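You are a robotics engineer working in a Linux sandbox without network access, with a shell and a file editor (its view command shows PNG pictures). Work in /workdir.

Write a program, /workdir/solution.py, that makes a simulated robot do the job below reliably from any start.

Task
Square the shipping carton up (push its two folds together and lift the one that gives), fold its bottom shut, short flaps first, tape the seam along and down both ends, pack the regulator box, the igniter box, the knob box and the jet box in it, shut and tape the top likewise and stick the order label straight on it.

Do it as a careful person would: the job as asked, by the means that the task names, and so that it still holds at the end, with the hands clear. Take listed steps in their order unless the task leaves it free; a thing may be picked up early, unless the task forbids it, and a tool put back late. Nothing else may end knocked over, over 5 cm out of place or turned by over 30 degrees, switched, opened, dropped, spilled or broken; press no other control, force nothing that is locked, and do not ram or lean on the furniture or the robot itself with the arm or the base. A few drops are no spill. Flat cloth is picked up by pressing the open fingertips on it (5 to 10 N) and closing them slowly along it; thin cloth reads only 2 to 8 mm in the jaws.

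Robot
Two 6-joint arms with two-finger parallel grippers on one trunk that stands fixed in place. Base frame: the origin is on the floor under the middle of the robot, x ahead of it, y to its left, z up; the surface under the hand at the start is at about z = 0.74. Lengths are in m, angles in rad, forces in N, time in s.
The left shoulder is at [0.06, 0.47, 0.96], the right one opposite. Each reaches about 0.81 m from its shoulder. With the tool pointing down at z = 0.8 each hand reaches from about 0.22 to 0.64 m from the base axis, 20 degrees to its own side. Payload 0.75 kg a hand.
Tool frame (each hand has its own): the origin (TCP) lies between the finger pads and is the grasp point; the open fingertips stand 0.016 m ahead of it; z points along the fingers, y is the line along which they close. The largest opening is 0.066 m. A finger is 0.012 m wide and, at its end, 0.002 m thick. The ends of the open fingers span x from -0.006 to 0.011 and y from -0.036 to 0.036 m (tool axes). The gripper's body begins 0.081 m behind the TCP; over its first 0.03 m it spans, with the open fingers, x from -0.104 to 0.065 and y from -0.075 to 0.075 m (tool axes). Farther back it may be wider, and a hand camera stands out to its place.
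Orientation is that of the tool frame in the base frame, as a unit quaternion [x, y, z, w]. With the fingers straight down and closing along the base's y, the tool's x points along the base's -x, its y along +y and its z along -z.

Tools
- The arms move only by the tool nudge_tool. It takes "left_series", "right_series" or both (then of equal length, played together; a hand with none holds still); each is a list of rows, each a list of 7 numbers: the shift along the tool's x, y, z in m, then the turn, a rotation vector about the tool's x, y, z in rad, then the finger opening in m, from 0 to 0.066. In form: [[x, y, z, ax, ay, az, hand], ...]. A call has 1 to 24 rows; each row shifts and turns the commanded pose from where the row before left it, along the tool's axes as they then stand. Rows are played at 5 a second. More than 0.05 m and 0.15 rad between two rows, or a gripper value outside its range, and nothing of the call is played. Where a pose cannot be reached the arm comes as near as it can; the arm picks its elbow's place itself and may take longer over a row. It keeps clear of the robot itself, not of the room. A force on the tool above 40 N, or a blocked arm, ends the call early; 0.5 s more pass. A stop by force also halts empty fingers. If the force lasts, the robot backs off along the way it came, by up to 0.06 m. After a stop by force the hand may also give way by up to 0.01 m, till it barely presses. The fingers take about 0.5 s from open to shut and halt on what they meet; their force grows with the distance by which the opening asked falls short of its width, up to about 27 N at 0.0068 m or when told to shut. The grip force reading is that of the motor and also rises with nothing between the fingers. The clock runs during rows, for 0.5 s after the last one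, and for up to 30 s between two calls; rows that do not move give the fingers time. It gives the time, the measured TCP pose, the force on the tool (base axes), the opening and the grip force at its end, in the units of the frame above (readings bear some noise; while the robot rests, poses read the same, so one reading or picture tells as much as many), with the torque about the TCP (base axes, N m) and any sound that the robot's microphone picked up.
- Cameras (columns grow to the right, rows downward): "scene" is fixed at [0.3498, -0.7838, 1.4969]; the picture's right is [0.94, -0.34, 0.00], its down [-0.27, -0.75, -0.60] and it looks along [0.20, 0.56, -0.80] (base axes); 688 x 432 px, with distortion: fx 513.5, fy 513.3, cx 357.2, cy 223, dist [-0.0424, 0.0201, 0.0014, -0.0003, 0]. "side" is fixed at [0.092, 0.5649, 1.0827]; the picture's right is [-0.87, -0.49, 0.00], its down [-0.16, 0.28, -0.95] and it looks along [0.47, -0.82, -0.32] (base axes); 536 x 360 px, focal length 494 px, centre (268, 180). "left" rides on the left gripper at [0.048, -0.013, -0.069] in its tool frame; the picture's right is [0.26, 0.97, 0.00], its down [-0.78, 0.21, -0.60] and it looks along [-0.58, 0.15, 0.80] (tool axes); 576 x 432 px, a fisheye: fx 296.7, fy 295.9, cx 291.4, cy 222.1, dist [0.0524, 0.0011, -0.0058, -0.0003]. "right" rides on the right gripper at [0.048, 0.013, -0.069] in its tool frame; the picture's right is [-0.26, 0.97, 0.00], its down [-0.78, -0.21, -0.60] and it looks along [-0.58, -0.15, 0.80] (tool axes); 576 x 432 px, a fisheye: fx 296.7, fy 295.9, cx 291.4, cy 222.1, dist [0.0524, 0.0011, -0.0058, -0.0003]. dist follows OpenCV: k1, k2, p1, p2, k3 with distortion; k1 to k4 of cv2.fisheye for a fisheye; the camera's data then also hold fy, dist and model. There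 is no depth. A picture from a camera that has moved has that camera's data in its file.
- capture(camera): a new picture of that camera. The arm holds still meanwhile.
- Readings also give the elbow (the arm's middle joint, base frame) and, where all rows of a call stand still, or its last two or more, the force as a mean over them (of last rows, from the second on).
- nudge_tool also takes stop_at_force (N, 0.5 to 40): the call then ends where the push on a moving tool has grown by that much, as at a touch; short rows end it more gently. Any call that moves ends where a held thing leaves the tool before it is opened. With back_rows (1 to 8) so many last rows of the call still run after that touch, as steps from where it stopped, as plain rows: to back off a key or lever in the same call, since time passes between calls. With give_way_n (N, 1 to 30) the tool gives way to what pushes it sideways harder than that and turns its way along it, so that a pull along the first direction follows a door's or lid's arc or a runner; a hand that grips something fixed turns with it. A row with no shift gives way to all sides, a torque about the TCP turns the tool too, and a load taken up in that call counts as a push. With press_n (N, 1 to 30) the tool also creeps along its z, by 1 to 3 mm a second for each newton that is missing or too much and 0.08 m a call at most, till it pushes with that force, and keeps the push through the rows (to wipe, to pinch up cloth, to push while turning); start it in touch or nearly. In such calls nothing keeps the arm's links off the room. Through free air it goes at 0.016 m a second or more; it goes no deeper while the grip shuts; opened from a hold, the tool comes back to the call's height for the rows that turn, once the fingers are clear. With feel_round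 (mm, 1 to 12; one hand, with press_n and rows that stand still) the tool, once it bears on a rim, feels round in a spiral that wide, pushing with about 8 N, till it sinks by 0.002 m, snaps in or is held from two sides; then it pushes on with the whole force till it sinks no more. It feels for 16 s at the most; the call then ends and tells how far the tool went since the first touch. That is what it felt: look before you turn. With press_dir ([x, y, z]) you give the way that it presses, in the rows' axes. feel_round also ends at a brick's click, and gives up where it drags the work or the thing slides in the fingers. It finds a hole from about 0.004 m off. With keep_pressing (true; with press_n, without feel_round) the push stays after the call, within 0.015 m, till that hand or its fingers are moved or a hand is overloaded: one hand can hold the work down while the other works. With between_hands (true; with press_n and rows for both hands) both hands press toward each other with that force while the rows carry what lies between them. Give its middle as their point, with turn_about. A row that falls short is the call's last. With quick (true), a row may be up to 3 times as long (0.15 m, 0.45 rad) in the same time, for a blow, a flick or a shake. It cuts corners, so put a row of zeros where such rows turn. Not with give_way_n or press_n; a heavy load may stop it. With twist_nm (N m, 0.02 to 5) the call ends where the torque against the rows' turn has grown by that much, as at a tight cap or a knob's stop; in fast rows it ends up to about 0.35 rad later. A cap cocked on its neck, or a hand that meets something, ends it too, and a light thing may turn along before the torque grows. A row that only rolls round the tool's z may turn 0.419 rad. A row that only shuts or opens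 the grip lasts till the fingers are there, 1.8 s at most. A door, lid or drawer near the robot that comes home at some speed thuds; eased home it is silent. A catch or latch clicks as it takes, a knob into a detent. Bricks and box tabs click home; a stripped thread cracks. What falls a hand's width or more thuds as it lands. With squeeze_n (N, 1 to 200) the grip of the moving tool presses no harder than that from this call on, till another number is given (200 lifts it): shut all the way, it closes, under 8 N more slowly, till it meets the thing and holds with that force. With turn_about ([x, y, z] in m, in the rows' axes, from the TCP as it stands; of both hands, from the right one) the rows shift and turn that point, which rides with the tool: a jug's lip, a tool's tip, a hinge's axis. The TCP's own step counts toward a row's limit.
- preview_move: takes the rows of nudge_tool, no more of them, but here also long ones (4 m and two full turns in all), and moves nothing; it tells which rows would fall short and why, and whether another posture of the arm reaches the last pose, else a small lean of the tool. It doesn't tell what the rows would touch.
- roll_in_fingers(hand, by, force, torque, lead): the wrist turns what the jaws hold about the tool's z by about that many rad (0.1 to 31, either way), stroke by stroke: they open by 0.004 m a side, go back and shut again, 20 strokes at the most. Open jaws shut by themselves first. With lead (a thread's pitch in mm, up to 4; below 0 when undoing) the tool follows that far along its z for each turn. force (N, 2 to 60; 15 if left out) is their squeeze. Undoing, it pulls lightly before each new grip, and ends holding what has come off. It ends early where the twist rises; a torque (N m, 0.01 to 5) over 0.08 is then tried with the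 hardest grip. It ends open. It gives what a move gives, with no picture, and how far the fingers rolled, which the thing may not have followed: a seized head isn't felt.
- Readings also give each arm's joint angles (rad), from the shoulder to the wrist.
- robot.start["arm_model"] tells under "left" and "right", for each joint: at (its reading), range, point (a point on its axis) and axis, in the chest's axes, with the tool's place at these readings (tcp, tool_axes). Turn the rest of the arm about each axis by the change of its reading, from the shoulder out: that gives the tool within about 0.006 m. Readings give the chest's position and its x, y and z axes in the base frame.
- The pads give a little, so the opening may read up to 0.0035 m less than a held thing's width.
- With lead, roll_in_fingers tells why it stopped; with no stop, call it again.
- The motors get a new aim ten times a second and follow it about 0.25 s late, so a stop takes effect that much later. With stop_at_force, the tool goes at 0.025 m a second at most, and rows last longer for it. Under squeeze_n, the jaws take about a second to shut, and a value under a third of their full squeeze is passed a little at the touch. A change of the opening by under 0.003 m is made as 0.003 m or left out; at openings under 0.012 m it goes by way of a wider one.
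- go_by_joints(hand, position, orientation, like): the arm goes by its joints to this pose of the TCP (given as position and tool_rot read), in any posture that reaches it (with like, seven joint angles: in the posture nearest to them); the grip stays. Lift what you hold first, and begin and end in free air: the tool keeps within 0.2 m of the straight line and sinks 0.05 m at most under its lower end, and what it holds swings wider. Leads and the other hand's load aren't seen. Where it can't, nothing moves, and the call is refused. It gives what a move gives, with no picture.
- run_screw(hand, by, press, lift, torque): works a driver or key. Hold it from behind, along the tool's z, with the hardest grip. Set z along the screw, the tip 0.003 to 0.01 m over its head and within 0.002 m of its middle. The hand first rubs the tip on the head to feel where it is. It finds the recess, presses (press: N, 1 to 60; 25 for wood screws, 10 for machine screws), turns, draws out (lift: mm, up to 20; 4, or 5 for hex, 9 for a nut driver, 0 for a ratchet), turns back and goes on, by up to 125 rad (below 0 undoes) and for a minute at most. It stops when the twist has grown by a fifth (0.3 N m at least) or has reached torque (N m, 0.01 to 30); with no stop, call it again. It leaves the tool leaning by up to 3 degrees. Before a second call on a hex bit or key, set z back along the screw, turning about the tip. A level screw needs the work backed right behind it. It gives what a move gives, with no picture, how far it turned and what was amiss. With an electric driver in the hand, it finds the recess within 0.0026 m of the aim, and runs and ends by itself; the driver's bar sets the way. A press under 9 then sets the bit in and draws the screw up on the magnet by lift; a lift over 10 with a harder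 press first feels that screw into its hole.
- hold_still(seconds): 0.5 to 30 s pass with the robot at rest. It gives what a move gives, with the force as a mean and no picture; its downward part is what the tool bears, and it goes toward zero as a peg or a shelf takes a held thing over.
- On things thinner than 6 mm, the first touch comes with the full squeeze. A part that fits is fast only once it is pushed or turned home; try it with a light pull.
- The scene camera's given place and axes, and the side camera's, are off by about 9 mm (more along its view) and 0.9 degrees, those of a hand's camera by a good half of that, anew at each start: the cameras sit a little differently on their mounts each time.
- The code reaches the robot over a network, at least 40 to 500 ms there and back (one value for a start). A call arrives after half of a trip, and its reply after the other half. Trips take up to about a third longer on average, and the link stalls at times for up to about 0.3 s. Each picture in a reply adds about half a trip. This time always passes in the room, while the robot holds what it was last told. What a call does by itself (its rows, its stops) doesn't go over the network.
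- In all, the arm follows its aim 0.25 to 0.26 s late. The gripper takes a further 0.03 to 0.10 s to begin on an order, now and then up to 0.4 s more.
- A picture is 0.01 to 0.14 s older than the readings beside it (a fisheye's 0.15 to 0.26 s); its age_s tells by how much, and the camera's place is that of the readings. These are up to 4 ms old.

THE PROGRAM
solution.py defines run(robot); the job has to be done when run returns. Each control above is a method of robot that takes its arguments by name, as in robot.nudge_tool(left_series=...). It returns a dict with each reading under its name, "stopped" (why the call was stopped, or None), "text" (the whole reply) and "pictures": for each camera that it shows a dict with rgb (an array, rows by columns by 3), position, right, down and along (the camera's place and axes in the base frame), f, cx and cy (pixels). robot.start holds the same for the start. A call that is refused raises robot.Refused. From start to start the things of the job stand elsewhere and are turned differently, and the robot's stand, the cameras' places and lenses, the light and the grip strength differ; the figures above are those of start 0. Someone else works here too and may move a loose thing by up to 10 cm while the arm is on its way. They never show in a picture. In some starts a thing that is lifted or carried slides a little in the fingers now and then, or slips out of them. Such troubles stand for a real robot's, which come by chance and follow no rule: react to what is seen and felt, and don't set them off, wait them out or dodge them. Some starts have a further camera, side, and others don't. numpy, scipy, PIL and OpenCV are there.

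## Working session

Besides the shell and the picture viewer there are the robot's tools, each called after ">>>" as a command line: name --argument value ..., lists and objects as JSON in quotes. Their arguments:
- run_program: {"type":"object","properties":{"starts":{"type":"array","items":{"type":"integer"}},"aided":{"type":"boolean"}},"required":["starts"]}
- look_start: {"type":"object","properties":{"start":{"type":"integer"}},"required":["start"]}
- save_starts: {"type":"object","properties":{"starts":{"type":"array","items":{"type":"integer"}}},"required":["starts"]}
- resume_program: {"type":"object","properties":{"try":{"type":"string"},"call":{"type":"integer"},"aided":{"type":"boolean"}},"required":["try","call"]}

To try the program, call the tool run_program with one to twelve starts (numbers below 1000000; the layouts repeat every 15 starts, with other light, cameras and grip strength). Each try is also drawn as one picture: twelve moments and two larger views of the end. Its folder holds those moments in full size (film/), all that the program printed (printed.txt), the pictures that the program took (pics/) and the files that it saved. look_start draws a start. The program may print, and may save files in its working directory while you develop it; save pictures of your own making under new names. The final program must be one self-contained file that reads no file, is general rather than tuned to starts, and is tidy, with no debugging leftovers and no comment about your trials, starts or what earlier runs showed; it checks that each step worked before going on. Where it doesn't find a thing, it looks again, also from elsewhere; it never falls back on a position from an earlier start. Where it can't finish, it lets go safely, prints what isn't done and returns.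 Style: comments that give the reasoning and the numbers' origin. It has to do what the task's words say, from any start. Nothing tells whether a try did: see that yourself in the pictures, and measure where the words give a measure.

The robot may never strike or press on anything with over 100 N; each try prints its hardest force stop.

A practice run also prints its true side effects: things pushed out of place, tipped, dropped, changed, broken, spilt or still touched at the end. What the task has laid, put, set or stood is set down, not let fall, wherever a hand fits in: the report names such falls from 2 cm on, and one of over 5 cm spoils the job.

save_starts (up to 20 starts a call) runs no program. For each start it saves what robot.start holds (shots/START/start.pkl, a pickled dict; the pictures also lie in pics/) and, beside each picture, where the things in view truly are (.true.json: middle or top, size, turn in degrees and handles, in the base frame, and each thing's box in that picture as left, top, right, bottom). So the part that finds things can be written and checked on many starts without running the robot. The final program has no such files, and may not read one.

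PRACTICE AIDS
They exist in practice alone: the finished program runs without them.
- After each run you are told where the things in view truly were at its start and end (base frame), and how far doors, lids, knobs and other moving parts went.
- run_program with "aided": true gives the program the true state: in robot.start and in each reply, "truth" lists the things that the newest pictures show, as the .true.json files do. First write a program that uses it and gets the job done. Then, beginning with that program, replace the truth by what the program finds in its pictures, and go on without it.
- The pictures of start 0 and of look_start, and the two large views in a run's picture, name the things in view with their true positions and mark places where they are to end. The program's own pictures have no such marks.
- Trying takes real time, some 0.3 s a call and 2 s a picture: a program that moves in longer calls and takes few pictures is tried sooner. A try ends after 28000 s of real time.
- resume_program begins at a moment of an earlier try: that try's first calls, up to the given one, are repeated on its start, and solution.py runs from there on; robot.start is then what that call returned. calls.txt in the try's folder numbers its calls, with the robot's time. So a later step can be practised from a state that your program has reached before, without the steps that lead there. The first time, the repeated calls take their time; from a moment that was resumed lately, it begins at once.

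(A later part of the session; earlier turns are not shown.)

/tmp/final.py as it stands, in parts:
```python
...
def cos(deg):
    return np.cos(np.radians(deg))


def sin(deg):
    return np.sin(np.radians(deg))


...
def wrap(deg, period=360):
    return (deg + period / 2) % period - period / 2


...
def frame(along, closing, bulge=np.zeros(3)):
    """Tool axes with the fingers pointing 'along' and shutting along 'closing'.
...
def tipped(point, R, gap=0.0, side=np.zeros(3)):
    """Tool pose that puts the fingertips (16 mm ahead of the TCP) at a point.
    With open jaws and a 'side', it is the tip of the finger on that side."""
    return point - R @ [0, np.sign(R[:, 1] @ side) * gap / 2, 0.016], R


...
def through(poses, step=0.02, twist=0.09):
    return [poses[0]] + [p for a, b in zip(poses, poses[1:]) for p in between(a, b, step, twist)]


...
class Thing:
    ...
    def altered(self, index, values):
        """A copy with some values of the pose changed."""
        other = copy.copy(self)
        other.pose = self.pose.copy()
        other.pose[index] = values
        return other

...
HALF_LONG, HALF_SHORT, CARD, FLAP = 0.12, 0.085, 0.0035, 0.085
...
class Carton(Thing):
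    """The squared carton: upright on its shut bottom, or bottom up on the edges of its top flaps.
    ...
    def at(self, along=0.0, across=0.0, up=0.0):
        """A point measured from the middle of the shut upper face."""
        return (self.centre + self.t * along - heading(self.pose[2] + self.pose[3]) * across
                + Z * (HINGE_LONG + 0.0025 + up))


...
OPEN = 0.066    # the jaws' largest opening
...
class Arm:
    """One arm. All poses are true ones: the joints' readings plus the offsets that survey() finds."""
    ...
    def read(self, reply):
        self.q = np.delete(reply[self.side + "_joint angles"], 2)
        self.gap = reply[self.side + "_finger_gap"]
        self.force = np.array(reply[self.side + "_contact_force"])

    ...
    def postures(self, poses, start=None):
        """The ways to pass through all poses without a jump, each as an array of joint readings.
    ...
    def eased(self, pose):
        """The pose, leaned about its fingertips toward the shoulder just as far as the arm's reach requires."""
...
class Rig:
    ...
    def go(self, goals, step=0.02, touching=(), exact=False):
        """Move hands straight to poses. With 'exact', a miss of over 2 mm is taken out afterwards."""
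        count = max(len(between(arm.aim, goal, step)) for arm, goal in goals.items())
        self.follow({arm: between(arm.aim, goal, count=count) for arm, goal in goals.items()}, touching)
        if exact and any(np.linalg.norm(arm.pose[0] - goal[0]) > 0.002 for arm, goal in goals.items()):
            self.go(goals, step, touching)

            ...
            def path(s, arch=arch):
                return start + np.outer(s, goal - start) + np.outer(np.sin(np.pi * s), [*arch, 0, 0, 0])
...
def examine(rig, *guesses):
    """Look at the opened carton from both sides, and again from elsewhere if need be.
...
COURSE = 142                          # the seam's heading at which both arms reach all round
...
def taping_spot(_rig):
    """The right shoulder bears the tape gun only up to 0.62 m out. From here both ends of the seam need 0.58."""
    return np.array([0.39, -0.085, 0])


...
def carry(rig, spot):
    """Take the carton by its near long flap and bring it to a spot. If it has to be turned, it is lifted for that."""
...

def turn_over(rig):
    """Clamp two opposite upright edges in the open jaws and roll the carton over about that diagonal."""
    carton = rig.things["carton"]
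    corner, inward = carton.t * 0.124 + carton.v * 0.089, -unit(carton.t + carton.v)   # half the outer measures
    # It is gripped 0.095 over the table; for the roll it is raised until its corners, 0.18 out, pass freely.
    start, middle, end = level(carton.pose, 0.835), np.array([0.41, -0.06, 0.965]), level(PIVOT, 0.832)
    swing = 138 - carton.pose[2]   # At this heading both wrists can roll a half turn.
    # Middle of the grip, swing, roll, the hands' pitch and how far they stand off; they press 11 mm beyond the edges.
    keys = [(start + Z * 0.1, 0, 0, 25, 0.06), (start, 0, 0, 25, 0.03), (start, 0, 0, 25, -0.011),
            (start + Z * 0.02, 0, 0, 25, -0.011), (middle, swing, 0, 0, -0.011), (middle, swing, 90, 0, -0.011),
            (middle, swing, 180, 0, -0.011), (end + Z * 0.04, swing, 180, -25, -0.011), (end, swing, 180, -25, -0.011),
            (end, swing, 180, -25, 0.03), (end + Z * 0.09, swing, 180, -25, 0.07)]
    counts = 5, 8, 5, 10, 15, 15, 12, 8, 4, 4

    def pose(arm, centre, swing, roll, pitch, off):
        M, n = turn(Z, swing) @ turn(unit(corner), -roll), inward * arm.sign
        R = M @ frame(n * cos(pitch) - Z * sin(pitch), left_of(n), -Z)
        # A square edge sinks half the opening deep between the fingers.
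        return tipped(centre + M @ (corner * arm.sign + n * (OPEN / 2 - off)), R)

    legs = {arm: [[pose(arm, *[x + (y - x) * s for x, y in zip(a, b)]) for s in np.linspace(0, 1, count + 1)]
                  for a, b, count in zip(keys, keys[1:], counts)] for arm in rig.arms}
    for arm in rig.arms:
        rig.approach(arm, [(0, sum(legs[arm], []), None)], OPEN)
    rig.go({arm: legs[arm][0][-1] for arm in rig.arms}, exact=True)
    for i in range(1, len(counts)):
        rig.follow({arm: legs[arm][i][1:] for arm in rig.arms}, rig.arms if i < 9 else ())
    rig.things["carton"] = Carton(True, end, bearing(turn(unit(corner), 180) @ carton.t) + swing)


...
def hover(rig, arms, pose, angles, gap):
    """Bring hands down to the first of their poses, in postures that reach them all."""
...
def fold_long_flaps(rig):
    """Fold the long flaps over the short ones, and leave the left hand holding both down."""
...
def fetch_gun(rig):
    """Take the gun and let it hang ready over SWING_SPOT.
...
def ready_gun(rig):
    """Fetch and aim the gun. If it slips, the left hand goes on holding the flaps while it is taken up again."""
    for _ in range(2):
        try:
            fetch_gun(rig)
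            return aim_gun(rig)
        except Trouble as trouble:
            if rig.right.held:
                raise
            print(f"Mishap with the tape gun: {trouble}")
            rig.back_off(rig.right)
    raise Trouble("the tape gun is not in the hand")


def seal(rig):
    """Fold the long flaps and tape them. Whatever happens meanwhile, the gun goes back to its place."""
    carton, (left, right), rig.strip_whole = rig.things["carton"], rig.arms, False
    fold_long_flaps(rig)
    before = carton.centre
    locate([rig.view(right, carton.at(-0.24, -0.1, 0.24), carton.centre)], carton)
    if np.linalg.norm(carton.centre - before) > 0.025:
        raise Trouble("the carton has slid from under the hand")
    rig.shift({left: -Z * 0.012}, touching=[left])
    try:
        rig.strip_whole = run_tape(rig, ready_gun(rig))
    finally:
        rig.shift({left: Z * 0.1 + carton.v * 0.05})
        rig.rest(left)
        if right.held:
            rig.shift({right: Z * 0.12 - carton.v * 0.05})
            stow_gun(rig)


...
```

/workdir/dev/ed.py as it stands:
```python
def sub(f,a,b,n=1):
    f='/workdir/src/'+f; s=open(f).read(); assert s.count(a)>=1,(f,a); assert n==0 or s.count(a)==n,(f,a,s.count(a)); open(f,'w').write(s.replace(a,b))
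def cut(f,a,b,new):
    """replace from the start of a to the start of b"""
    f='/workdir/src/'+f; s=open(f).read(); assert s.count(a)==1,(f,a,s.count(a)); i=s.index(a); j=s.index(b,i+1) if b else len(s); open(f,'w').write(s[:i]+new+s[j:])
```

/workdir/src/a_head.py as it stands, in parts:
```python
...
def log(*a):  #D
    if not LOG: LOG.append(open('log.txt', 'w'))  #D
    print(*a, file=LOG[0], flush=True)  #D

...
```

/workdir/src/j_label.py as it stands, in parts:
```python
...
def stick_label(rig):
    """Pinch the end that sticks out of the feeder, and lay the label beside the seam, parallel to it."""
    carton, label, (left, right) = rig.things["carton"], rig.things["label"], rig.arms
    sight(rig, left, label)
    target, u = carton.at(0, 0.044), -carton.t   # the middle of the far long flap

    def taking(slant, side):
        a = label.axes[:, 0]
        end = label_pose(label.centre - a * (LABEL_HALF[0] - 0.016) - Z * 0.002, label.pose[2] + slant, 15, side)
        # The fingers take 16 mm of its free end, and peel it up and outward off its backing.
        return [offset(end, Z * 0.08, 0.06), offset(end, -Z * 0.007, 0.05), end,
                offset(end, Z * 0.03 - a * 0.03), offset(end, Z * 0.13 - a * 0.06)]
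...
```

```bash
cd /workdir && cat > /tmp/e.py <<'EOF'
exec(open('/workdir/dev/ed.py').read())
sub('f_erect.py','''def turn_over(rig):
    """Clamp two opposite upright edges in the open jaws and roll the carton over about that diagonal."""
    carton = rig.things["carton"]
''','''def realign(rig):
    """Where a mishap has shoved the carton off the taping spot, slide it back between the fingertips
    of both hands, set on its end walls. Unlike carry(), this needs no open flap. Returns the carton."""
    carton = rig.things["carton"]
    miss = np.append((taping_spot(rig) - carton.centre)[:2], wrap(COURSE - carton.pose[2]))

    def moved(share):
        return carton.altered(slice(3), carton.pose[:3] + miss * share)

    def pose(arm, key):
        """Keys: the share of the way, how far the fingertips stand off the wall, and their height over the top."""
        now = moved(key[0])
        out = now.t * arm.sign
        point = now.at((HALF_LONG + CARD + key[1]) * arm.sign, 0, key[2])
        return arm.eased(tipped(point, frame(-out * sin(20) - Z * cos(20), now.v, -out)))

    keys = (0, 0.02, -0.03), (0, -0.01, -0.03), (1, -0.01, -0.03), (1, 0.02, -0.03), (1, 0.02, 0.05)
    if (np.linalg.norm(miss[:2]) < 0.03 and abs(miss[2]) < 10
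            or not all(arm.postures(through([pose(arm, key) for key in keys], 0.03, 0.15)) for arm in rig.arms)):
        return carton
    log("REALIGN", miss)  #D
    hover(rig, rig.arms, pose, keys, OPEN)
    for key in keys[1:]:
        rig.go({arm: pose(arm, key) for arm in rig.arms}, 0.005, rig.arms)
    return examine(rig, moved(1))[0]


def turn_over(rig):
    """Clamp two opposite upright edges in the open jaws and roll the carton over about that diagonal."""
    carton = realign(rig)
''')
sub('h_tape.py','''    carton, (left, right), rig.strip_whole = rig.things["carton"], rig.arms, False
    fold_long_flaps(rig)
''','''    (left, right), rig.strip_whole = rig.arms, False
    carton = realign(rig)
    fold_long_flaps(rig)
''')
sub('h_tape.py','''    for _ in range(2):
        try:
            fetch_gun(rig)
''','''    pressing = rig.left.aim
    for _ in range(2):
        try:
            fetch_gun(rig)
            # A stop of one hand lets the other go slack too, and the roller would catch on flaps that have risen.
            rig.go({rig.left: pressing}, 0.005, [rig.left])
''')
sub('j_label.py','''    carton, label, (left, right) = rig.things["carton"], rig.things["label"], rig.arms
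''','''    carton, label, (left, right) = realign(rig), rig.things["label"], rig.arms
''')
EOF
python3 /tmp/e.py; dev/strip /tmp/final.py; cat dev/ar.py | head -30
cat > /tmp/t.py <<'EOF'
import sys; sys.path.insert(0,'/tmp')
from final import *
import final
arms=Arm('left'),Arm('right')
for up in (False,True):
  for lean in (10,20,30):
   for b in (-1,1):
    bad=[];n=0
    for dx,dy,da in product((-.1,-.07,-.035,0,.035),(-.06,-.03,0,.03,.06),(-15,0,15)):
        carton=Carton(up,(0.39+dx,-0.085+dy),142+da); miss=-np.array([dx,dy,da])
        def pose(arm,key):
            now=carton.altered(slice(3),carton.pose[:3]+miss*key[0]); out=now.t*arm.sign
            return arm.eased(tipped(now.at((HALF_LONG+CARD+key[1])*arm.sign,0,key[2]),frame(-out*sin(lean)-Z*cos(lean),now.v,out*b)))
        keys = (0,0.02,0.03),(0, 0.02, -0.03), (0, -0.01, -0.03), (1, -0.01, -0.03), (1, 0.02, -0.03), (1, 0.02, 0.05)
        r=[bool(a.postures(through([pose(a,k) for k in keys],0.03,0.15))) for a in arms]; n+=1
        if not all(r): bad.append((dx,dy,da,r))
    print(up,lean,b,len(bad),n,sum(not x[3][0] for x in bad),sum(not x[3][1] for x in bad),bad[:3])
EOF
python3 /tmp/t.py
```

```text
unused local taping_spot _rig
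2374 lines; 0 over 120; 0 over 130; debug words: []
"""arrangement from a saved survey"""
exec(open('/workdir/dev/vt.py').read())
def rig_of(run,n=0):
    t,r,a=pickle.load(open(f'/workdir/runs/{run}/state_{n}.pkl','rb'))
    rig=Rig.__new__(Rig); rig.__dict__.update(r); rig.left,rig.right=rig.arms=Arm('left'),Arm('right')
    for x,d in zip(rig.arms,a): x.__dict__.update(d)
    rig.things=rebuild(t); rig.packed={}; return rig
False 10 -1 0 75 0 0 []
False 10 1 7 75 7 0 [(0, 0.03, -15, [False, True]), (0, 0.06, -15, [False, True]), (0.035, -0.06, -15, [False, True])]
False 20 -1 0 75 0 0 []
False 20 1 5 75 5 0 [(0, 0.06, -15, [False, True]), (0.035, -0.03, -15, [False, True]), (0.035, 0, -15, [False, True])]
False 30 -1 0 75 0 0 []
False 30 1 3 75 3 0 [(0.035, 0, -15, [False, True]), (0.035, 0.03, -15, [False, True]), (0.035, 0.06, -15, [False, True])]
True 10 -1 25 75 25 0 [(-0.1, -0.06, -15, [False, True]), (-0.1, -0.06, 0, [False, True]), (-0.1, -0.06, 15, [False, True])]
True 10 1 31 75 31 0 [(-0.1, -0.06, -15, [False, True]), (-0.1, -0.06, 0, [False, True]), (-0.1, -0.06, 15, [False, True])]
True 20 -1 35 75 35 0 [(-0.1, -0.06, -15, [False, True]), (-0.1, -0.06, 0, [False, True]), (-0.1, -0.06, 15, [False, True])]
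True 20 1 39 75 39 0 [(-0.1, -0.06, -15, [False, True]), (-0.1, -0.06, 0, [False, True]), (-0.1, -0.06, 15, [False, True])]
True 30 -1 45 75 45 0 [(-0.1, -0.06, -15, [False, True]), (-0.1, -0.06, 0, [False, True]), (-0.1, -0.06, 15, [False, True])]
True 30 1 37 75 37 0 [(-0.1, -0.06, -15, [False, True]), (-0.1, -0.06, 0, [False, True]), (-0.1, -0.06, 15, [False, True])]
```

```bash
cd /workdir && cat > /tmp/e.py <<'EOF'
exec(open('/workdir/dev/ed.py').read())
sub('f_erect.py','frame(-out * sin(20) - Z * cos(20), now.v, -out)','frame(-out * sin(12) - Z * cos(12), now.v, -out)')
sub('f_erect.py','''    keys = (0, 0.02, -0.03), (0, -0.01, -0.03), (1, -0.01, -0.03), (1, 0.02, -0.03), (1, 0.02, 0.05)
''','''    # The fingers are 12 mm wide, so they press with about 10 N.
    keys = (0, 0.02, -0.025), (0, -0.004, -0.025), (1, -0.004, -0.025), (1, 0.02, -0.025), (1, 0.02, 0.05)
''')
EOF
python3 /tmp/e.py; dev/cfg "('111',6)" 8 dev/all.py
```

```text
(no output)
```

>>> resume_program --try "111_start48" --call 468 --aided true

```text
start 48: the program ran to its end; ended at 1182 s after 50 calls; force stops 0; side effects: none; picture: runs/112_start48/film.png
truly, at the start (base frame, m): shipping carton middle [0.454, -0.134, 0.742], turned -90.0 degrees; regulator box middle [0.306, 0.097, 0.759], turned -164.0 degrees; shipping carton inside top [0.409, -0.134, 0.828], turned -90.0 degrees; igniter box middle [0.399, 0.242, 0.755], turned -28.0 degrees; knob box middle [0.455, 0.037, 0.759], turned 141.0 degrees; jet box middle [0.523, 0.246, 0.753], turned -146.0 degrees; order label middle [0.574, 0.142, 0.815], turned -90.0 degrees; shipping carton left bottom flap middle [0.364, -0.098, 0.749], turned to 0.0 degrees (shut 90.0, open 0.0); shipping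 carton front bottom flap middle [0.36, -0.134, 0.742], turned to 0.0 degrees (shut 90.0, open 0.0); shipping carton left wall middle [0.454, -0.098, 0.749], turned to 2.0 degrees (shut 90.0, open 0.0); shipping carton back bottom flap middle [0.36, -0.303, 0.752], turned to 0.0 degrees (shut 90.0, open 0.0); shipping carton left top flap middle [0.544, -0.098, 0.749], turned to 0.0 degrees (shut 90.0, open 0.0); shipping carton right bottom flap middle [0.364, -0.339, 0.745], turned to -0.0 degrees (shut 90.0, open 0.0); shipping carton back wall middle [0.454, -0.303, 0.752], turned to 178.0 degrees (shut 90.0, open 0.0); shipping carton front top flap middle [0.548, -0.134, 0.742], turned to 0.0 degrees (shut 90.0, open 0.0); label feeder middle [0.6, 0.141, 0.777], turned -90.0 degrees
truly, at the end (base frame, m): shipping carton middle [0.447, 0.041, 0.792], turned -37.0 degrees; regulator box middle [0.31, 0.176, 0.759], turned 1.0 degrees; shipping carton inside top [0.395, -0.028, 0.748], turned -37.0 degrees; igniter box middle [0.399, 0.242, 0.755], turned -28.0 degrees; knob box middle [0.457, 0.18, 0.759], turned -149.0 degrees; jet box middle [0.519, 0.242, 0.753], turned -89.0 degrees; order label middle [0.574, 0.142, 0.815], turned -90.0 degrees; rack post middle [0.489, 0.493, 0.806], turned -90.0 degrees; rack post middle [0.489, 0.443, 0.806], turned -90.0 degrees; brass thumb nut middle [0.36, 0.493, 0.761], turned -90.0 degrees; brass thumb nut middle [0.416, 0.493, 0.761], turned -90.0 degrees; brass thumb nut middle [0.304, 0.493, 0.761], turned -90.0 degrees
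truly, parts that move: shipping carton left bottom flap turns from 90 (shut) to 0 (open) degrees: 0 at the start, 0 to 156.6 on the way, 90.2 at the end; shipping carton front bottom flap turns from 90 (shut) to 0 (open) degrees: 0 at the start, -2.6 to 90.4 on the way, 90.1 at the end; shipping carton left wall turns from 90 (shut) to 0 (open) degrees: 2 at the start, 2 to 135 on the way, 87.7 at the end; shipping carton back bottom flap turns from 90 (shut) to 0 (open) degrees: 0 at the start, -0.9 to 90.6 on the way, 90.1 at the end; shipping carton left top flap turns from 90 (shut) to 0 (open) degrees: 0 at the start, 0 to 0 on the way, -0 at the end; shipping carton right bottom flap turns from 90 (shut) to 0 (open) degrees: -0 at the start, -0 to 159 on the way, 91.1 at the end; shipping carton back wall turns from 90 (shut) to 0 (open) degrees: 178 at the start, 45 to 178 on the way, 92.3 at the end; shipping carton front top flap turns from 90 (shut) to 0 (open) degrees: 0 at the start, -4 to 1.5 on the way, 0 at the end
```

```bash
cd /workdir && RUN=112_start48 dev/lg . 170 > /tmp/l.txt; sed -n 1,45p /tmp/l.txt
```

```text
STEP 7 turn the carton over
REALIGN [0.066 0.011 -13.539]
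travel left [1.4 0.5 1.1 -0.1 1.4 1] [0 0 0] 0.011
1072 l [0.19 -0.036 0.979] miss [0 -1 -1] [0 0 0] F [3 -10 2] g 65.9
travel right [0.6 0.6 0.9 0.2 1.7 -2.1] [0 0 0] 0.01
1076 r [0.459 -0.157 0.981] miss [1 -1 1] [0 0 0] F [1 0 -3] g 65.9
1077 l [0.191 -0.034 0.919] miss [1 1 0] [0 0 0] F [0 -1 4] g 65.9
1077 r [0.456 -0.156 0.92] miss [-2 1 1] [0 0 1] F [2 1 2] g 65.9
 ~ 1079 carton [-1 -6 0] 1
1079 l [0.199 -0.048 0.919] miss [-14 -3 0] [0 1 -1] F [-10 13 0] g 65.9
1079 r [0.444 -0.154 0.917] miss [8 -7 -2] [0 -1 -1] F [18 3 2] g 65.9
 ~ 1084 carton [49 20 1] -13
1084 l [0.282 -0.012 0.919] miss [-11 -3 1] [0 1 -1] F [-4 -3 1] g 65.9
1084 r [0.495 -0.171 0.918] miss [8 -11 -1] [0 0 -1] F [-4 -9 -3] g 65.9
1085 l [0.274 0.004 0.92] miss [0 -1 1] [0 0 0] F [3 -9 0] g 65.9
1085 r [0.505 -0.176 0.918] miss [-1 -1 -1] [0 0 0] F [-12 -5 -1] g 65.9
1089 l [0.272 0.004 0.997] miss [-2 -1 3] [0 0 0] F [1 1 -3] g 65.9
1089 r [0.503 -0.176 0.992] miss [-1 0 -2] [0 1 0] F [2 1 -2] g 65.9
travel left [0.8 0.1 1.4 0.3 1.3 -0.3] [0 0 0] 0.017
1092 l [0.323 0.095 1.083] miss [-1 1 0] [0 0 0] F [6 -5 3] g 65.9
shot 68 left [0.81 0.12 1.4 0.35 1.3 -0.29]
travel right [0.3 -0.2 1.8 0.6 1.4 -0.5] [0 0 0] 0.052
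1096 r [0.326 -0.268 1.08] miss [-1 -1 -2] [0 0 0] F [6 2 3] g 65.9
shot 69 right [0.33 -0.19 1.8 0.56 1.42 -0.51]
 locate carton [0.88 264] [0.387 -0.09 142.942 87.896 88.841 87.594 89.176 89.78] moved [-2.664 -4.779 0.942]
 scores [228]
 flaps [88 89 85 89 90]
 >> truth [0.341, -0.157, 0.876] -37.0 90 bbf=90 fbf=90 lbf=90 lw=88 rbf=91 rw=88
travel left [0.6 0.2 2.2 1.9 0.7 0.8] [0 0 0] 0.007
1104 l [0.336 0.098 0.939] miss [0 1 -2] [0 0 0] F [1 -1 2] g 65.9
travel right [0 0.4 1.9 1.2 1.4 0.9] [0 0 0] 0.012
1108 r [0.438 -0.276 0.941] miss [-1 1 -1] [0 0 0] F [0 0 3] g 65.9
1110 l [0.342 0.066 0.844] miss [1 -2 2] [0 -1 0] F [-4 3 2] g 65.9
1110 r [0.435 -0.247 0.843] miss [1 0 1] [0 0 0] F [-6 -1 3] g 65.9
1112 l [0.34 0.068 0.84] miss [-1 1 -1] [0 0 0] F [2 -2 3] g 65.9
1112 r [0.435 -0.247 0.841] miss [1 0 0] [0 0 0] F [-6 -1 3] g 65.9
 ~ 1114 carton [11 -6 0] 2
1114 l [0.35 0.034 0.84] miss [4 7 -1] [0 0 1] F [-12 28 11] g 65.9
1114 r [0.44 -0.223 0.842] miss [12 -16 0] [-1 -1 -2] F [3 -20 3] g 65.9
 >> 1 [0.352, -0.163, 0.876] -35.0 90 lbf=90 lw=88 rbf=91 rw=88
 ~ 1116 carton [-2 2 16] 0
1116 l [0.348 0.035 0.851] miss [1 8 -11] [1 0 1] F [0 10 -6] g 66.2
1116 r [0.439 -0.222 0.86] miss [10 -16 -2] [-1 -1 -2] F [8 -15 -4] g 65.9
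 >> 2 [0.35, -0.161, 0.892] -35.0 92 lbf=90 lw=88 rbf=91 rw=88
 ~ 1118 carton [15 33 114] -5
```

```bash
cd /workdir && dev/cfg "('111',5)" 6 dev/all.py
```

```text
(no output)
```

>>> resume_program --try "111_start48" --call 215 --aided true

```text
start 48: the program ran to its end; ended at 674 s after 89 calls; force stops 0; side effects: none; picture: runs/113_start48/film.png
truly, at the start (base frame, m): shipping carton middle [0.454, -0.134, 0.742], turned -90.0 degrees; regulator box middle [0.306, 0.097, 0.759], turned -164.0 degrees; shipping carton inside top [0.409, -0.134, 0.828], turned -90.0 degrees; igniter box middle [0.399, 0.242, 0.755], turned -28.0 degrees; knob box middle [0.455, 0.037, 0.759], turned 141.0 degrees; jet box middle [0.523, 0.246, 0.753], turned -146.0 degrees; order label middle [0.574, 0.142, 0.815], turned -90.0 degrees; shipping carton left bottom flap middle [0.364, -0.098, 0.749], turned to 0.0 degrees (shut 90.0, open 0.0); shipping carton front bottom flap middle [0.36, -0.134, 0.742], turned to 0.0 degrees (shut 90.0, open 0.0); shipping carton left wall middle [0.454, -0.098, 0.749], turned to 2.0 degrees (shut 90.0, open 0.0); shipping carton back bottom flap middle [0.36, -0.303, 0.752], turned to 0.0 degrees (shut 90.0, open 0.0); shipping carton left top flap middle [0.544, -0.098, 0.749], turned to 0.0 degrees (shut 90.0, open 0.0); shipping carton right bottom flap middle [0.364, -0.339, 0.745], turned to -0.0 degrees (shut 90.0, open 0.0); shipping carton back wall middle [0.454, -0.303, 0.752], turned to 178.0 degrees (shut 90.0, open 0.0); shipping carton front top flap middle [0.548, -0.134, 0.742], turned to 0.0 degrees (shut 90.0, open 0.0); label feeder middle [0.6, 0.141, 0.777], turned -90.0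 degrees
truly, at the end (base frame, m): shipping carton middle [0.346, -0.151, 0.876], turned -39.0 degrees; regulator box middle [0.31, 0.176, 0.759], turned 1.0 degrees; shipping carton inside top [0.4, -0.083, 0.921], turned -39.0 degrees; igniter box middle [0.399, 0.242, 0.755], turned -28.0 degrees; knob box middle [0.457, 0.18, 0.759], turned -149.0 degrees; jet box middle [0.519, 0.242, 0.753], turned -89.0 degrees; order label middle [0.574, 0.142, 0.815], turned -90.0 degrees; rack post middle [0.489, 0.493, 0.806], turned -90.0 degrees; rack post middle [0.489, 0.443, 0.806], turned -90.0 degrees; brass thumb nut middle [0.36, 0.493, 0.761], turned -90.0 degrees; brass thumb nut middle [0.416, 0.493, 0.761], turned -90.0 degrees; brass thumb nut middle [0.304, 0.493, 0.761], turned -90.0 degrees; short burner tube middle [0.39, 0.564, 0.749], turned -89.0 degrees; parts board middle [0.399, 0.469, 0.753], turned -90.0 degrees
truly, parts that move: shipping carton left bottom flap turns from 90 (shut) to 0 (open) degrees: 0 at the start, 0 to 156.6 on the way, 90.5 at the end; shipping carton front bottom flap turns from 90 (shut) to 0 (open) degrees: 0 at the start, -2.6 to 90.4 on the way, 90.1 at the end; shipping carton left wall turns from 90 (shut) to 0 (open) degrees: 2 at the start, 2 to 135 on the way, 87.7 at the end; shipping carton back bottom flap turns from 90 (shut) to 0 (open) degrees: 0 at the start, -0.9 to 90.4 on the way, 90.3 at the end; shipping carton left top flap turns from 90 (shut) to 0 (open) degrees: 0 at the start, 0 to 0 on the way, -0 at the end; shipping carton right bottom flap turns from 90 (shut) to 0 (open) degrees: -0 at the start, -0 to 159 on the way, 91.6 at the end; shipping carton back wall turns from 90 (shut) to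 0 (open) degrees: 178 at the start, 45 to 178 on the way, 92.3 at the end; shipping carton front top flap turns from 90 (shut) to 0 (open) degrees: 0 at the start, -0.9 to 1.3 on the way, 0.7 at the end
```

```bash
cd /workdir && RUN=113_start48 dev/lg 'MISHAP|stroke|taped|>> \[|>> \(-0.15|AGAIN' 170; cat src/i_boxes.py
```

```text
 >> [0.346, -0.148, 0.876] -38.0 90 bbf=88 btf=2 fbf=87 lbf=90 lw=88 rbf=92 rw=88
 >> [0.347, -0.149, 0.876] -38.0 90 bbf=90 fbf=90 lbf=90 lw=88 rbf=92 rw=88
 >> [0.347, -0.149, 0.876] -38.0 90 bbf=90 fbf=90 lbf=90 lw=88 rbf=92 rw=88
 >> (-0.15, 0.03, -22) [0.347, -0.15, 0.876] -39.0 90 bbf=90 fbf=90 lbf=90 lw=88 rbf=92 rw=88
stroke rip | rip rip, rip, rip rip, rip rip, rip, rip, rip | rip | rip | 0.1 0.0
taped [1 1 1] True
# ---------------------------------------------------------------- the boxes

# Two stacks on the seam's line, clear of the left short flap's swing (which comes within 0.04 of the middle).
# For each box: its place along the seam, the box below, and whether it lies across the seam.
PACKING = {"regulator box": (-0.065, None, 0), "igniter box": (-0.066, "regulator box", 0),
           "knob box": (0.014, None, 0), "jet box": (0.008, "knob box", 1)}


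def box_grip(box, course, tilt, slide=0.0):
    """A grip on a box's upper 20 mm, as a tool pose in the box's own axes.
    The hand leans by 'tilt' toward its bulky side."""
    a = heading(course)
    point = Z * max(box.size[2] - 0.02, 0.01) + a * slide
    return tipped(point, frame(-Z * cos(tilt) - a * sin(tilt), left_of(a), a))


def breadth(box, closing):
    """How far apart the fingers, 12 mm wide, meet a box when they shut along a direction in its axes."""
    side = np.abs(closing[:2]).argmax()
    return (box.size[side] + 0.012 * abs(closing[1 - side])) / abs(closing[side])


def box_grips(box, skews=(0,)):
    """All grips that leave 5 mm of the jaws' opening to spare, the plainest first."""
    tilts, slides = (0, 15, -15, 30, -30, 45, -45, -53), (0, 0.022, -0.022)
    grips = [(abs(tilt) / 60 + abs(slide) * 20 + abs(skew) / 10, box_grip(box, 90 * quarter + skew, tilt, slide))
             for quarter, skew, tilt, slide in product(range(4), skews, tilts, slides)
             if abs(slide) < box.size[quarter % 2] / 2 - 0.015]
    return [grip for _, grip in sorted(grips, key=lambda g: g[0]) if breadth(box, grip[1][:, 1]) < 0.061]


def holding(grip, pose, z=TABLE):
    """The hand's pose while it holds a box at a pose."""
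    return level(pose, z) + turn(Z, pose[2]) @ grip[0], turn(Z, pose[2]) @ grip[1]


def way_to(grip, pose):
    """The hand's way down to a box on the table. It runs along the fingers, and so also under the label."""
    end = holding(grip, pose)
    return [offset(end, Z * 0.015, 0.085), offset(end, Z * 0.015), end]


def usable(arm, way, faces, least=0.008):
    """Whether the open hand can follow a way, with its wrist bent forward, and keeps clear of some faces."""
    return (arm.reaches(through(way, 0.03))
            and all(clearance(hand_balls(pose, OPEN), faces) > least for pose in through(way, 0.025)))


def surroundings(rig, *skip):
    """Faces of all but the table top and the things to skip."""
    return rig.faces(*skip)[1:]


def packing_ways(rig, box, carton):
    """Grips for packing a box, each with the hand's way down into the carton, the roomiest first.
    The jaws shut across the seam, for the hand is narrow enough only that way."""
    along, below, across = PACKING[box.name]
    z = TABLE + 2 * CARD + ({**rig.things, **rig.packed}[below].size[2] if below else 0)
    found = []
    for half_turn, lean in product((0, 180), range(5, 41, 5)):
        grip = box_grip(box, 90 * across, lean * cos(half_turn))
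        end = holding(grip, [*carton.at(along)[:2], carton.pose[2] + half_turn - 90 * across], z)
        # The way begins 25 mm above the tips of the flaps, nearer to the middle of the opening.
        way = [offset(end, level(-0.35 * along * carton.t, 0.955 - z)), offset(end, Z * 0.03), end]
        if rig.left.reaches(way):
            room = min(clearance(hand_balls(pose, OPEN)[:len(BODY)], carton.faces()) for pose in through(way))
            found.append((room, grip, way))
    found.sort(key=lambda entry: -entry[0])
    return [(grip, way) for room, grip, way in found if room > min(0.01, found[0][0] - 0.001)]


def slide_in_hand(rig, arm, grip):
    """How far the held box lies from where the grip should have it, along the pads; None if it does not show there."""
    shot, axes = rig.look(arm), arm.pose[1] @ grip[1].T
    box, middle, along = copy.copy(arm.held), arm.pose[0] - axes @ grip[0], unit(left_of(arm.pose[1][:, 1]))
    box.z, slides = middle[2], np.arange(-0.024, 0.025, 0.002)
    pairs = [shot.straddle(box, 0.003, np.append((middle + along * s)[:2], bearing(axes[:, 0]))) for s in slides]
    for _ in range(2):
        # The edges that run along the pads fit at any slide, so a small one is preferred.
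        scores = np.array([shot.contrast(box, points[None])[0] for points in pairs]) - 5 * np.abs(slides)
        log("   in hand", box.name, round(slides[scores.argmax()] * 1000), scores.max().round(2))  #D
        if scores.max() > 0.12:
            return along * slides[scores.argmax()]
        shot.brighten(0.5)   # The hand's own shadow takes up to 40 % of the light.
    return None


def take_box(rig, arm, box, grip):
    rig.approach(arm, [(0, way_to(grip, box.pose), None)], OPEN)
    confirm(rig, arm, box)
    # The widest box leaves 5 mm on each side. A finger that lands on its top would tip it over as the jaws shut.
    for aside in (0, 0.004, -0.004):
        way = [offset(pose, pose[1][:, 1] * aside) for pose in way_to(grip, box.pose)]
        rig.go({arm: offset(way[1], back=0.018)}, exact=True)
        rig.follow({arm: through([arm.aim] + way[1:], 0.006)})
        if arm.pose[0][2] < way[2][0][2] + 0.008:
            break
        rig.shift({arm: Z * 0.02})
    else:
        raise Trouble(f"the fingers do not get round the {box.name}")
    closing, ends = grip[1][:, 1], (box.size[0] - box.size[1]) / 2
    rig.grasp(arm, box, box.size[np.abs(closing).argmax()] - 0.006, breadth(box, closing) + 0.004,
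              [[*(grip[1].T @ ([x, 0, box.size[2] / 2] - grip[0])), 0.033] for x in (-ends, ends)])
    slide = slide_in_hand(rig, arm, grip)
    if slide is None or np.linalg.norm(slide) > 0.011:   # It may have been moved since the last look.
        raise Trouble(f"the {box.name} sits askew in the fingers")
    rig.follow({arm: through(way[::-1], 0.012)})


def put_box(rig, arm, grip, way):
    """Set the held box down at the end of a way, allowing for how it has slid in the fingers, and withdraw."""
    rig.approach(arm, [(0, way, None)], 0)
    rig.go({arm: way[0]}, exact=True)
    slide = slide_in_hand(rig, arm, grip)
    if slide is not None and np.linalg.norm(slide) > 0.005:   # Less is within the error of the measurement.
        way = way[:1] + [offset(pose, -slide) for pose in way[1:]]
    rig.go({arm: way[1]}, 0.012, exact=True)
    rig.go({arm: offset(way[2], -Z * 0.002)}, 0.004, [arm])
    rig.state(arm.held.name)  #D
    rig.release(arm, arm.gap + 0.016)
    rig.follow({arm: through(way[::-1], 0.012)})


def bring_box(rig, arm, box, grip, way):
    """Take a box to the end of a way. If that fails with the box in hand, it is put back where it lay."""
    rig.rest(rig.other(arm))
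    take_box(rig, arm, box, grip)
    try:
        put_box(rig, arm, grip, way)
    finally:
        if arm.held:
            put_box(rig, arm, grip, way_to(grip, box.pose))


def packable(rig, box, pose, ways, faces, least=0.005):
    """Of the packing ways, one whose grip the left hand can take on a box at a pose: that pose
    (a box looks alike from several sides), the grip and the way. None if there is none."""
    for (grip, way), spin in product(ways, range(0, 360, box.symmetry)):
        if usable(rig.left, way_to(grip, pose + [0, 0, spin]), faces, least):
            return pose + [0, 0, spin], grip, way
    return None


def new_place(rig, arm, box, near, good, away=0.0):
    """A move (arm, box, grip, pose) to the free spot nearest to 'near' that is good(box, pose)
    and at least 'away' from the present one. None if there is none."""
    faces = surroundings(rig, box)
    # The balls are larger than the fingers, so a box that is hemmed in may still be taken where they just touch.
    # At the end of its reach the hand has to lean straight away from its shoulder, however the box is turned.
    for least, skews in product((0.005, 0.001, -0.003), ((0,), (15, -15, 30, -30))):
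        grips = [grip for grip in box_grips(box, skews) if usable(arm, way_to(grip, box.pose), faces, least)]
        if grips:
            break
    xs, ys = np.arange(rig.front + 0.03, 0.63, 0.015), np.arange(-0.03, rig.edge - 0.02, 0.015)
    spots = np.array(list(product(xs, ys, range(0, 180, 30))))
    for pose in sorted(spots, key=lambda p: np.linalg.norm(p[:2] - near[:2])) if grips else ():
        foot = box.rim(pose)[0, :, ::3].reshape(-1, 3)
        on_table = foot[:, 0].min() > rig.front + 0.005 and foot[:, 1].max() < rig.edge - 0.005
        if (on_table and np.linalg.norm((pose - box.pose)[:2]) >= away
                and clearance(np.pad(foot + Z * 0.01, ((0, 0), (0, 1))), faces) > 0.016 and good(box, pose)):
            for grip, spin in product(grips, range(0, 360, box.symmetry)):
                if usable(arm, way_to(grip, pose + [0, 0, spin]), faces):
                    return arm, box, grip, pose + [0, 0, spin]
    return None


def move_box(rig, arm, box, grip, pose):
    log("park", box.name, arm.side, box.pose, "->", pose)  #D
    bring_box(rig, arm, box, grip, way_to(grip, pose))
    box.pose = pose
    confirm(rig, arm, box)


def loose_boxes(rig):
    return [rig.things[name] for name in PACKING if name in rig.things]


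def review_boxes(rig):
    """Bring the boxes on the table up to date. One that has slipped may lie on another side.
    Their sides are much alike, so that is believed only if half an outline more (30 points) fits."""
    middle = np.mean([box.centre for box in loose_boxes(rig)], axis=0)
    shots = [rig.view(rig.left, middle + [-0.06, 0.05, 0.33], middle)]
    for box in loose_boxes(rig):
        was = box.pose.copy()
        if locate(shots, box) and np.linalg.norm((box.pose - was)[:2]) < 0.006 and refine(shots, box)[0] > 0.7:
            continue
        guesses, views = [Box(box.name, up) for up in range(3)], list(shots)
        for eye in ([-0.16, -0.02, 0.26], [-0.02, 0.16, 0.26], [0, 0, 0.4]):
            views.append(rig.view(rig.left, box.centre + eye, box.centre))
            merits = [merit(find(views, guess, BOX_ZONE)) - 30 * (guess.size != box.size) for guess in guesses]
            log("   sides", box.name, np.round(merits))  #D
            if max(merits) > 0:
                rig.things[box.name] = guesses[np.argmax(merits)]
                break
        else:
            raise Trouble(f"the {box.name} is not to be seen")


def arrangement(rig, boxes, carton, keep_out):
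    """Moves after which the boxes lie clear of some balls and can be packed in their order.
    Where the table is crowded, the nearest spots may lead to a dead end; then others are drawn by lot."""
    ways = {box: packing_ways(rig, box, carton) for box in boxes}
    start, lots = [box.pose for box in boxes], np.random.default_rng(0)

    def ready(box, pose, margin):
        faces = np.concatenate([surroundings(rig, rig.things["carton"], *boxes[:boxes.index(box) + 1]), carton.solid()])
        return (clearance(keep_out, box.faces(pose)) > margin
                and packable(rig, box, pose, ways[box], faces, 0.005 + margin))

    def safe(box, pose):   # A box is set down up to 5 mm and 3 degrees amiss.
        return all(ready(box, pose + [0, 0, miss], 0.005) for miss in (0, -3, 3))

    def handy(box, pose):
        return usable(rig.left, way_to(box_grip(box, 0, 15), pose), surroundings(rig, box), 0.015)

    def moves(waiting, scatter):
        def near(box):
            return box.pose[:2] + lots.normal(0, scatter, 2)

        for box in waiting:
            yield new_place(rig, rig.left, box, near(box), safe)
        for box in waiting:   # What the left hand can hardly get at, the right one passes over.
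            if not any(handy(box, box.pose + [0, 0, spin]) for spin in range(0, 360, box.symmetry)):
                yield new_place(rig, rig.right, box, box.pose, handy)
        for box in boxes:   # A box that is well placed may still be in another's way.
            if box not in waiting:
                yield new_place(rig, rig.left, box, near(box), safe, 0.06)

    for attempt in range(16):
        # The balls are larger than the fingers, so a box that is a hair too near may stay if nothing better is found.
        plan, margin = [], -0.006 * (attempt >= 4)
        for _ in range(8):
            order = lots.permutation(boxes) if attempt else boxes
            waiting = [box for box in order if not ready(box, box.pose, margin)]
            move = waiting and next(filter(None, moves(waiting, 0.1 * (attempt > 0))), None)
            if not move:
                break
            plan.append(move)
            move[1].pose = move[3]
        for box, pose in zip(boxes, start):
            box.pose = pose
        log("arrangement", attempt, len(plan), len(waiting))  #D
        if not waiting:
            return plan
    raise Trouble("the boxes cannot be laid ready")


def clearing_moves(rig):
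    """Moves for the boxes that lie where the carton (0.15 from middle to corner) or the hands will go."""
    place = squaring_place(rig)
    lean = squaring_lean(rig, place)
    rims = [flat_carton(pose).rim()[..., ::2, :] for pose in np.linspace(rig.things["carton"].pose, place, 4)]
    keep_out = np.vstack([[[*level(centre, TABLE + 0.02), 0.165] for centre in (PIVOT, packing_spot(rig))],
                          np.pad(np.reshape(rims, (-1, 3)), ((0, 0), (0, 1)), constant_values=0.015),
                          hand_balls(stop_pose(place, lean, 30, OPEN), OPEN) + [0, 0, 0, 0.012],
                          hand_balls(stop_pose(place, lean, 52, 0), 0) + [0, 0, 0, 0.012]])
    carton = Carton(True, packing_spot(rig), COURSE, 90, (-22, 0, -22, 0))
    return arrangement(rig, loose_boxes(rig), carton, keep_out)


def make_room(rig):
    for move in clearing_moves(rig):
        move_box(rig, *move)


def has_room(rig):
    review_boxes(rig)
    return not clearing_moves(rig)


def pack(rig, name):
    """Pack a box, by the grip that leaves the hand most room. Boxes that were moved meanwhile are first laid ready."""
    box, carton = rig.things[name], rig.things["carton"]
    for move in arrangement(rig, loose_boxes(rig), carton, np.zeros((1, 4))):
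        move_box(rig, *move)
    ways, faces = packing_ways(rig, box, carton), surroundings(rig, box)
    for least in (0.015, 0.008, 0.002, -0.002):
        how = packable(rig, box, box.pose, ways, faces, least)
        if how:
            box.pose, grip, way = how
            return bring_box(rig, rig.left, box, grip, way)
    raise Trouble(f"the {name} cannot be packed from where it lies")


def packed(rig, name):
    """Whether the box's colour shows inside the carton, on a fifth of the size of its top.
    Its labels take up to two thirds of that, and glare may hide the rest from one side."""
    box, (carton, _) = rig.things[name], examine(rig, rig.things["carton"])
    inside = grid(np.arange(-0.11, 0.11, 0.002), np.arange(-0.075, 0.075, 0.002), 0) @ carton.axes.T + carton.centre
    for eye in ((0.04, 0.01, 0.2), (0.1, -0.02, 0.24)):
        shot = rig.view(rig.left, carton.at(*eye), carton.centre)
        area = (sample(shot.colour(box.colour), shot.pixels(inside)) > 0.5).sum() * 0.002**2
        log("packed", name, round(area / (box.size[0] * box.size[1]), 2))  #D
        if area > 0.2 * box.size[0] * box.size[1]:
            rig.packed[name] = rig.things.pop(name)
            return True
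    review_boxes(rig)
    return False
```

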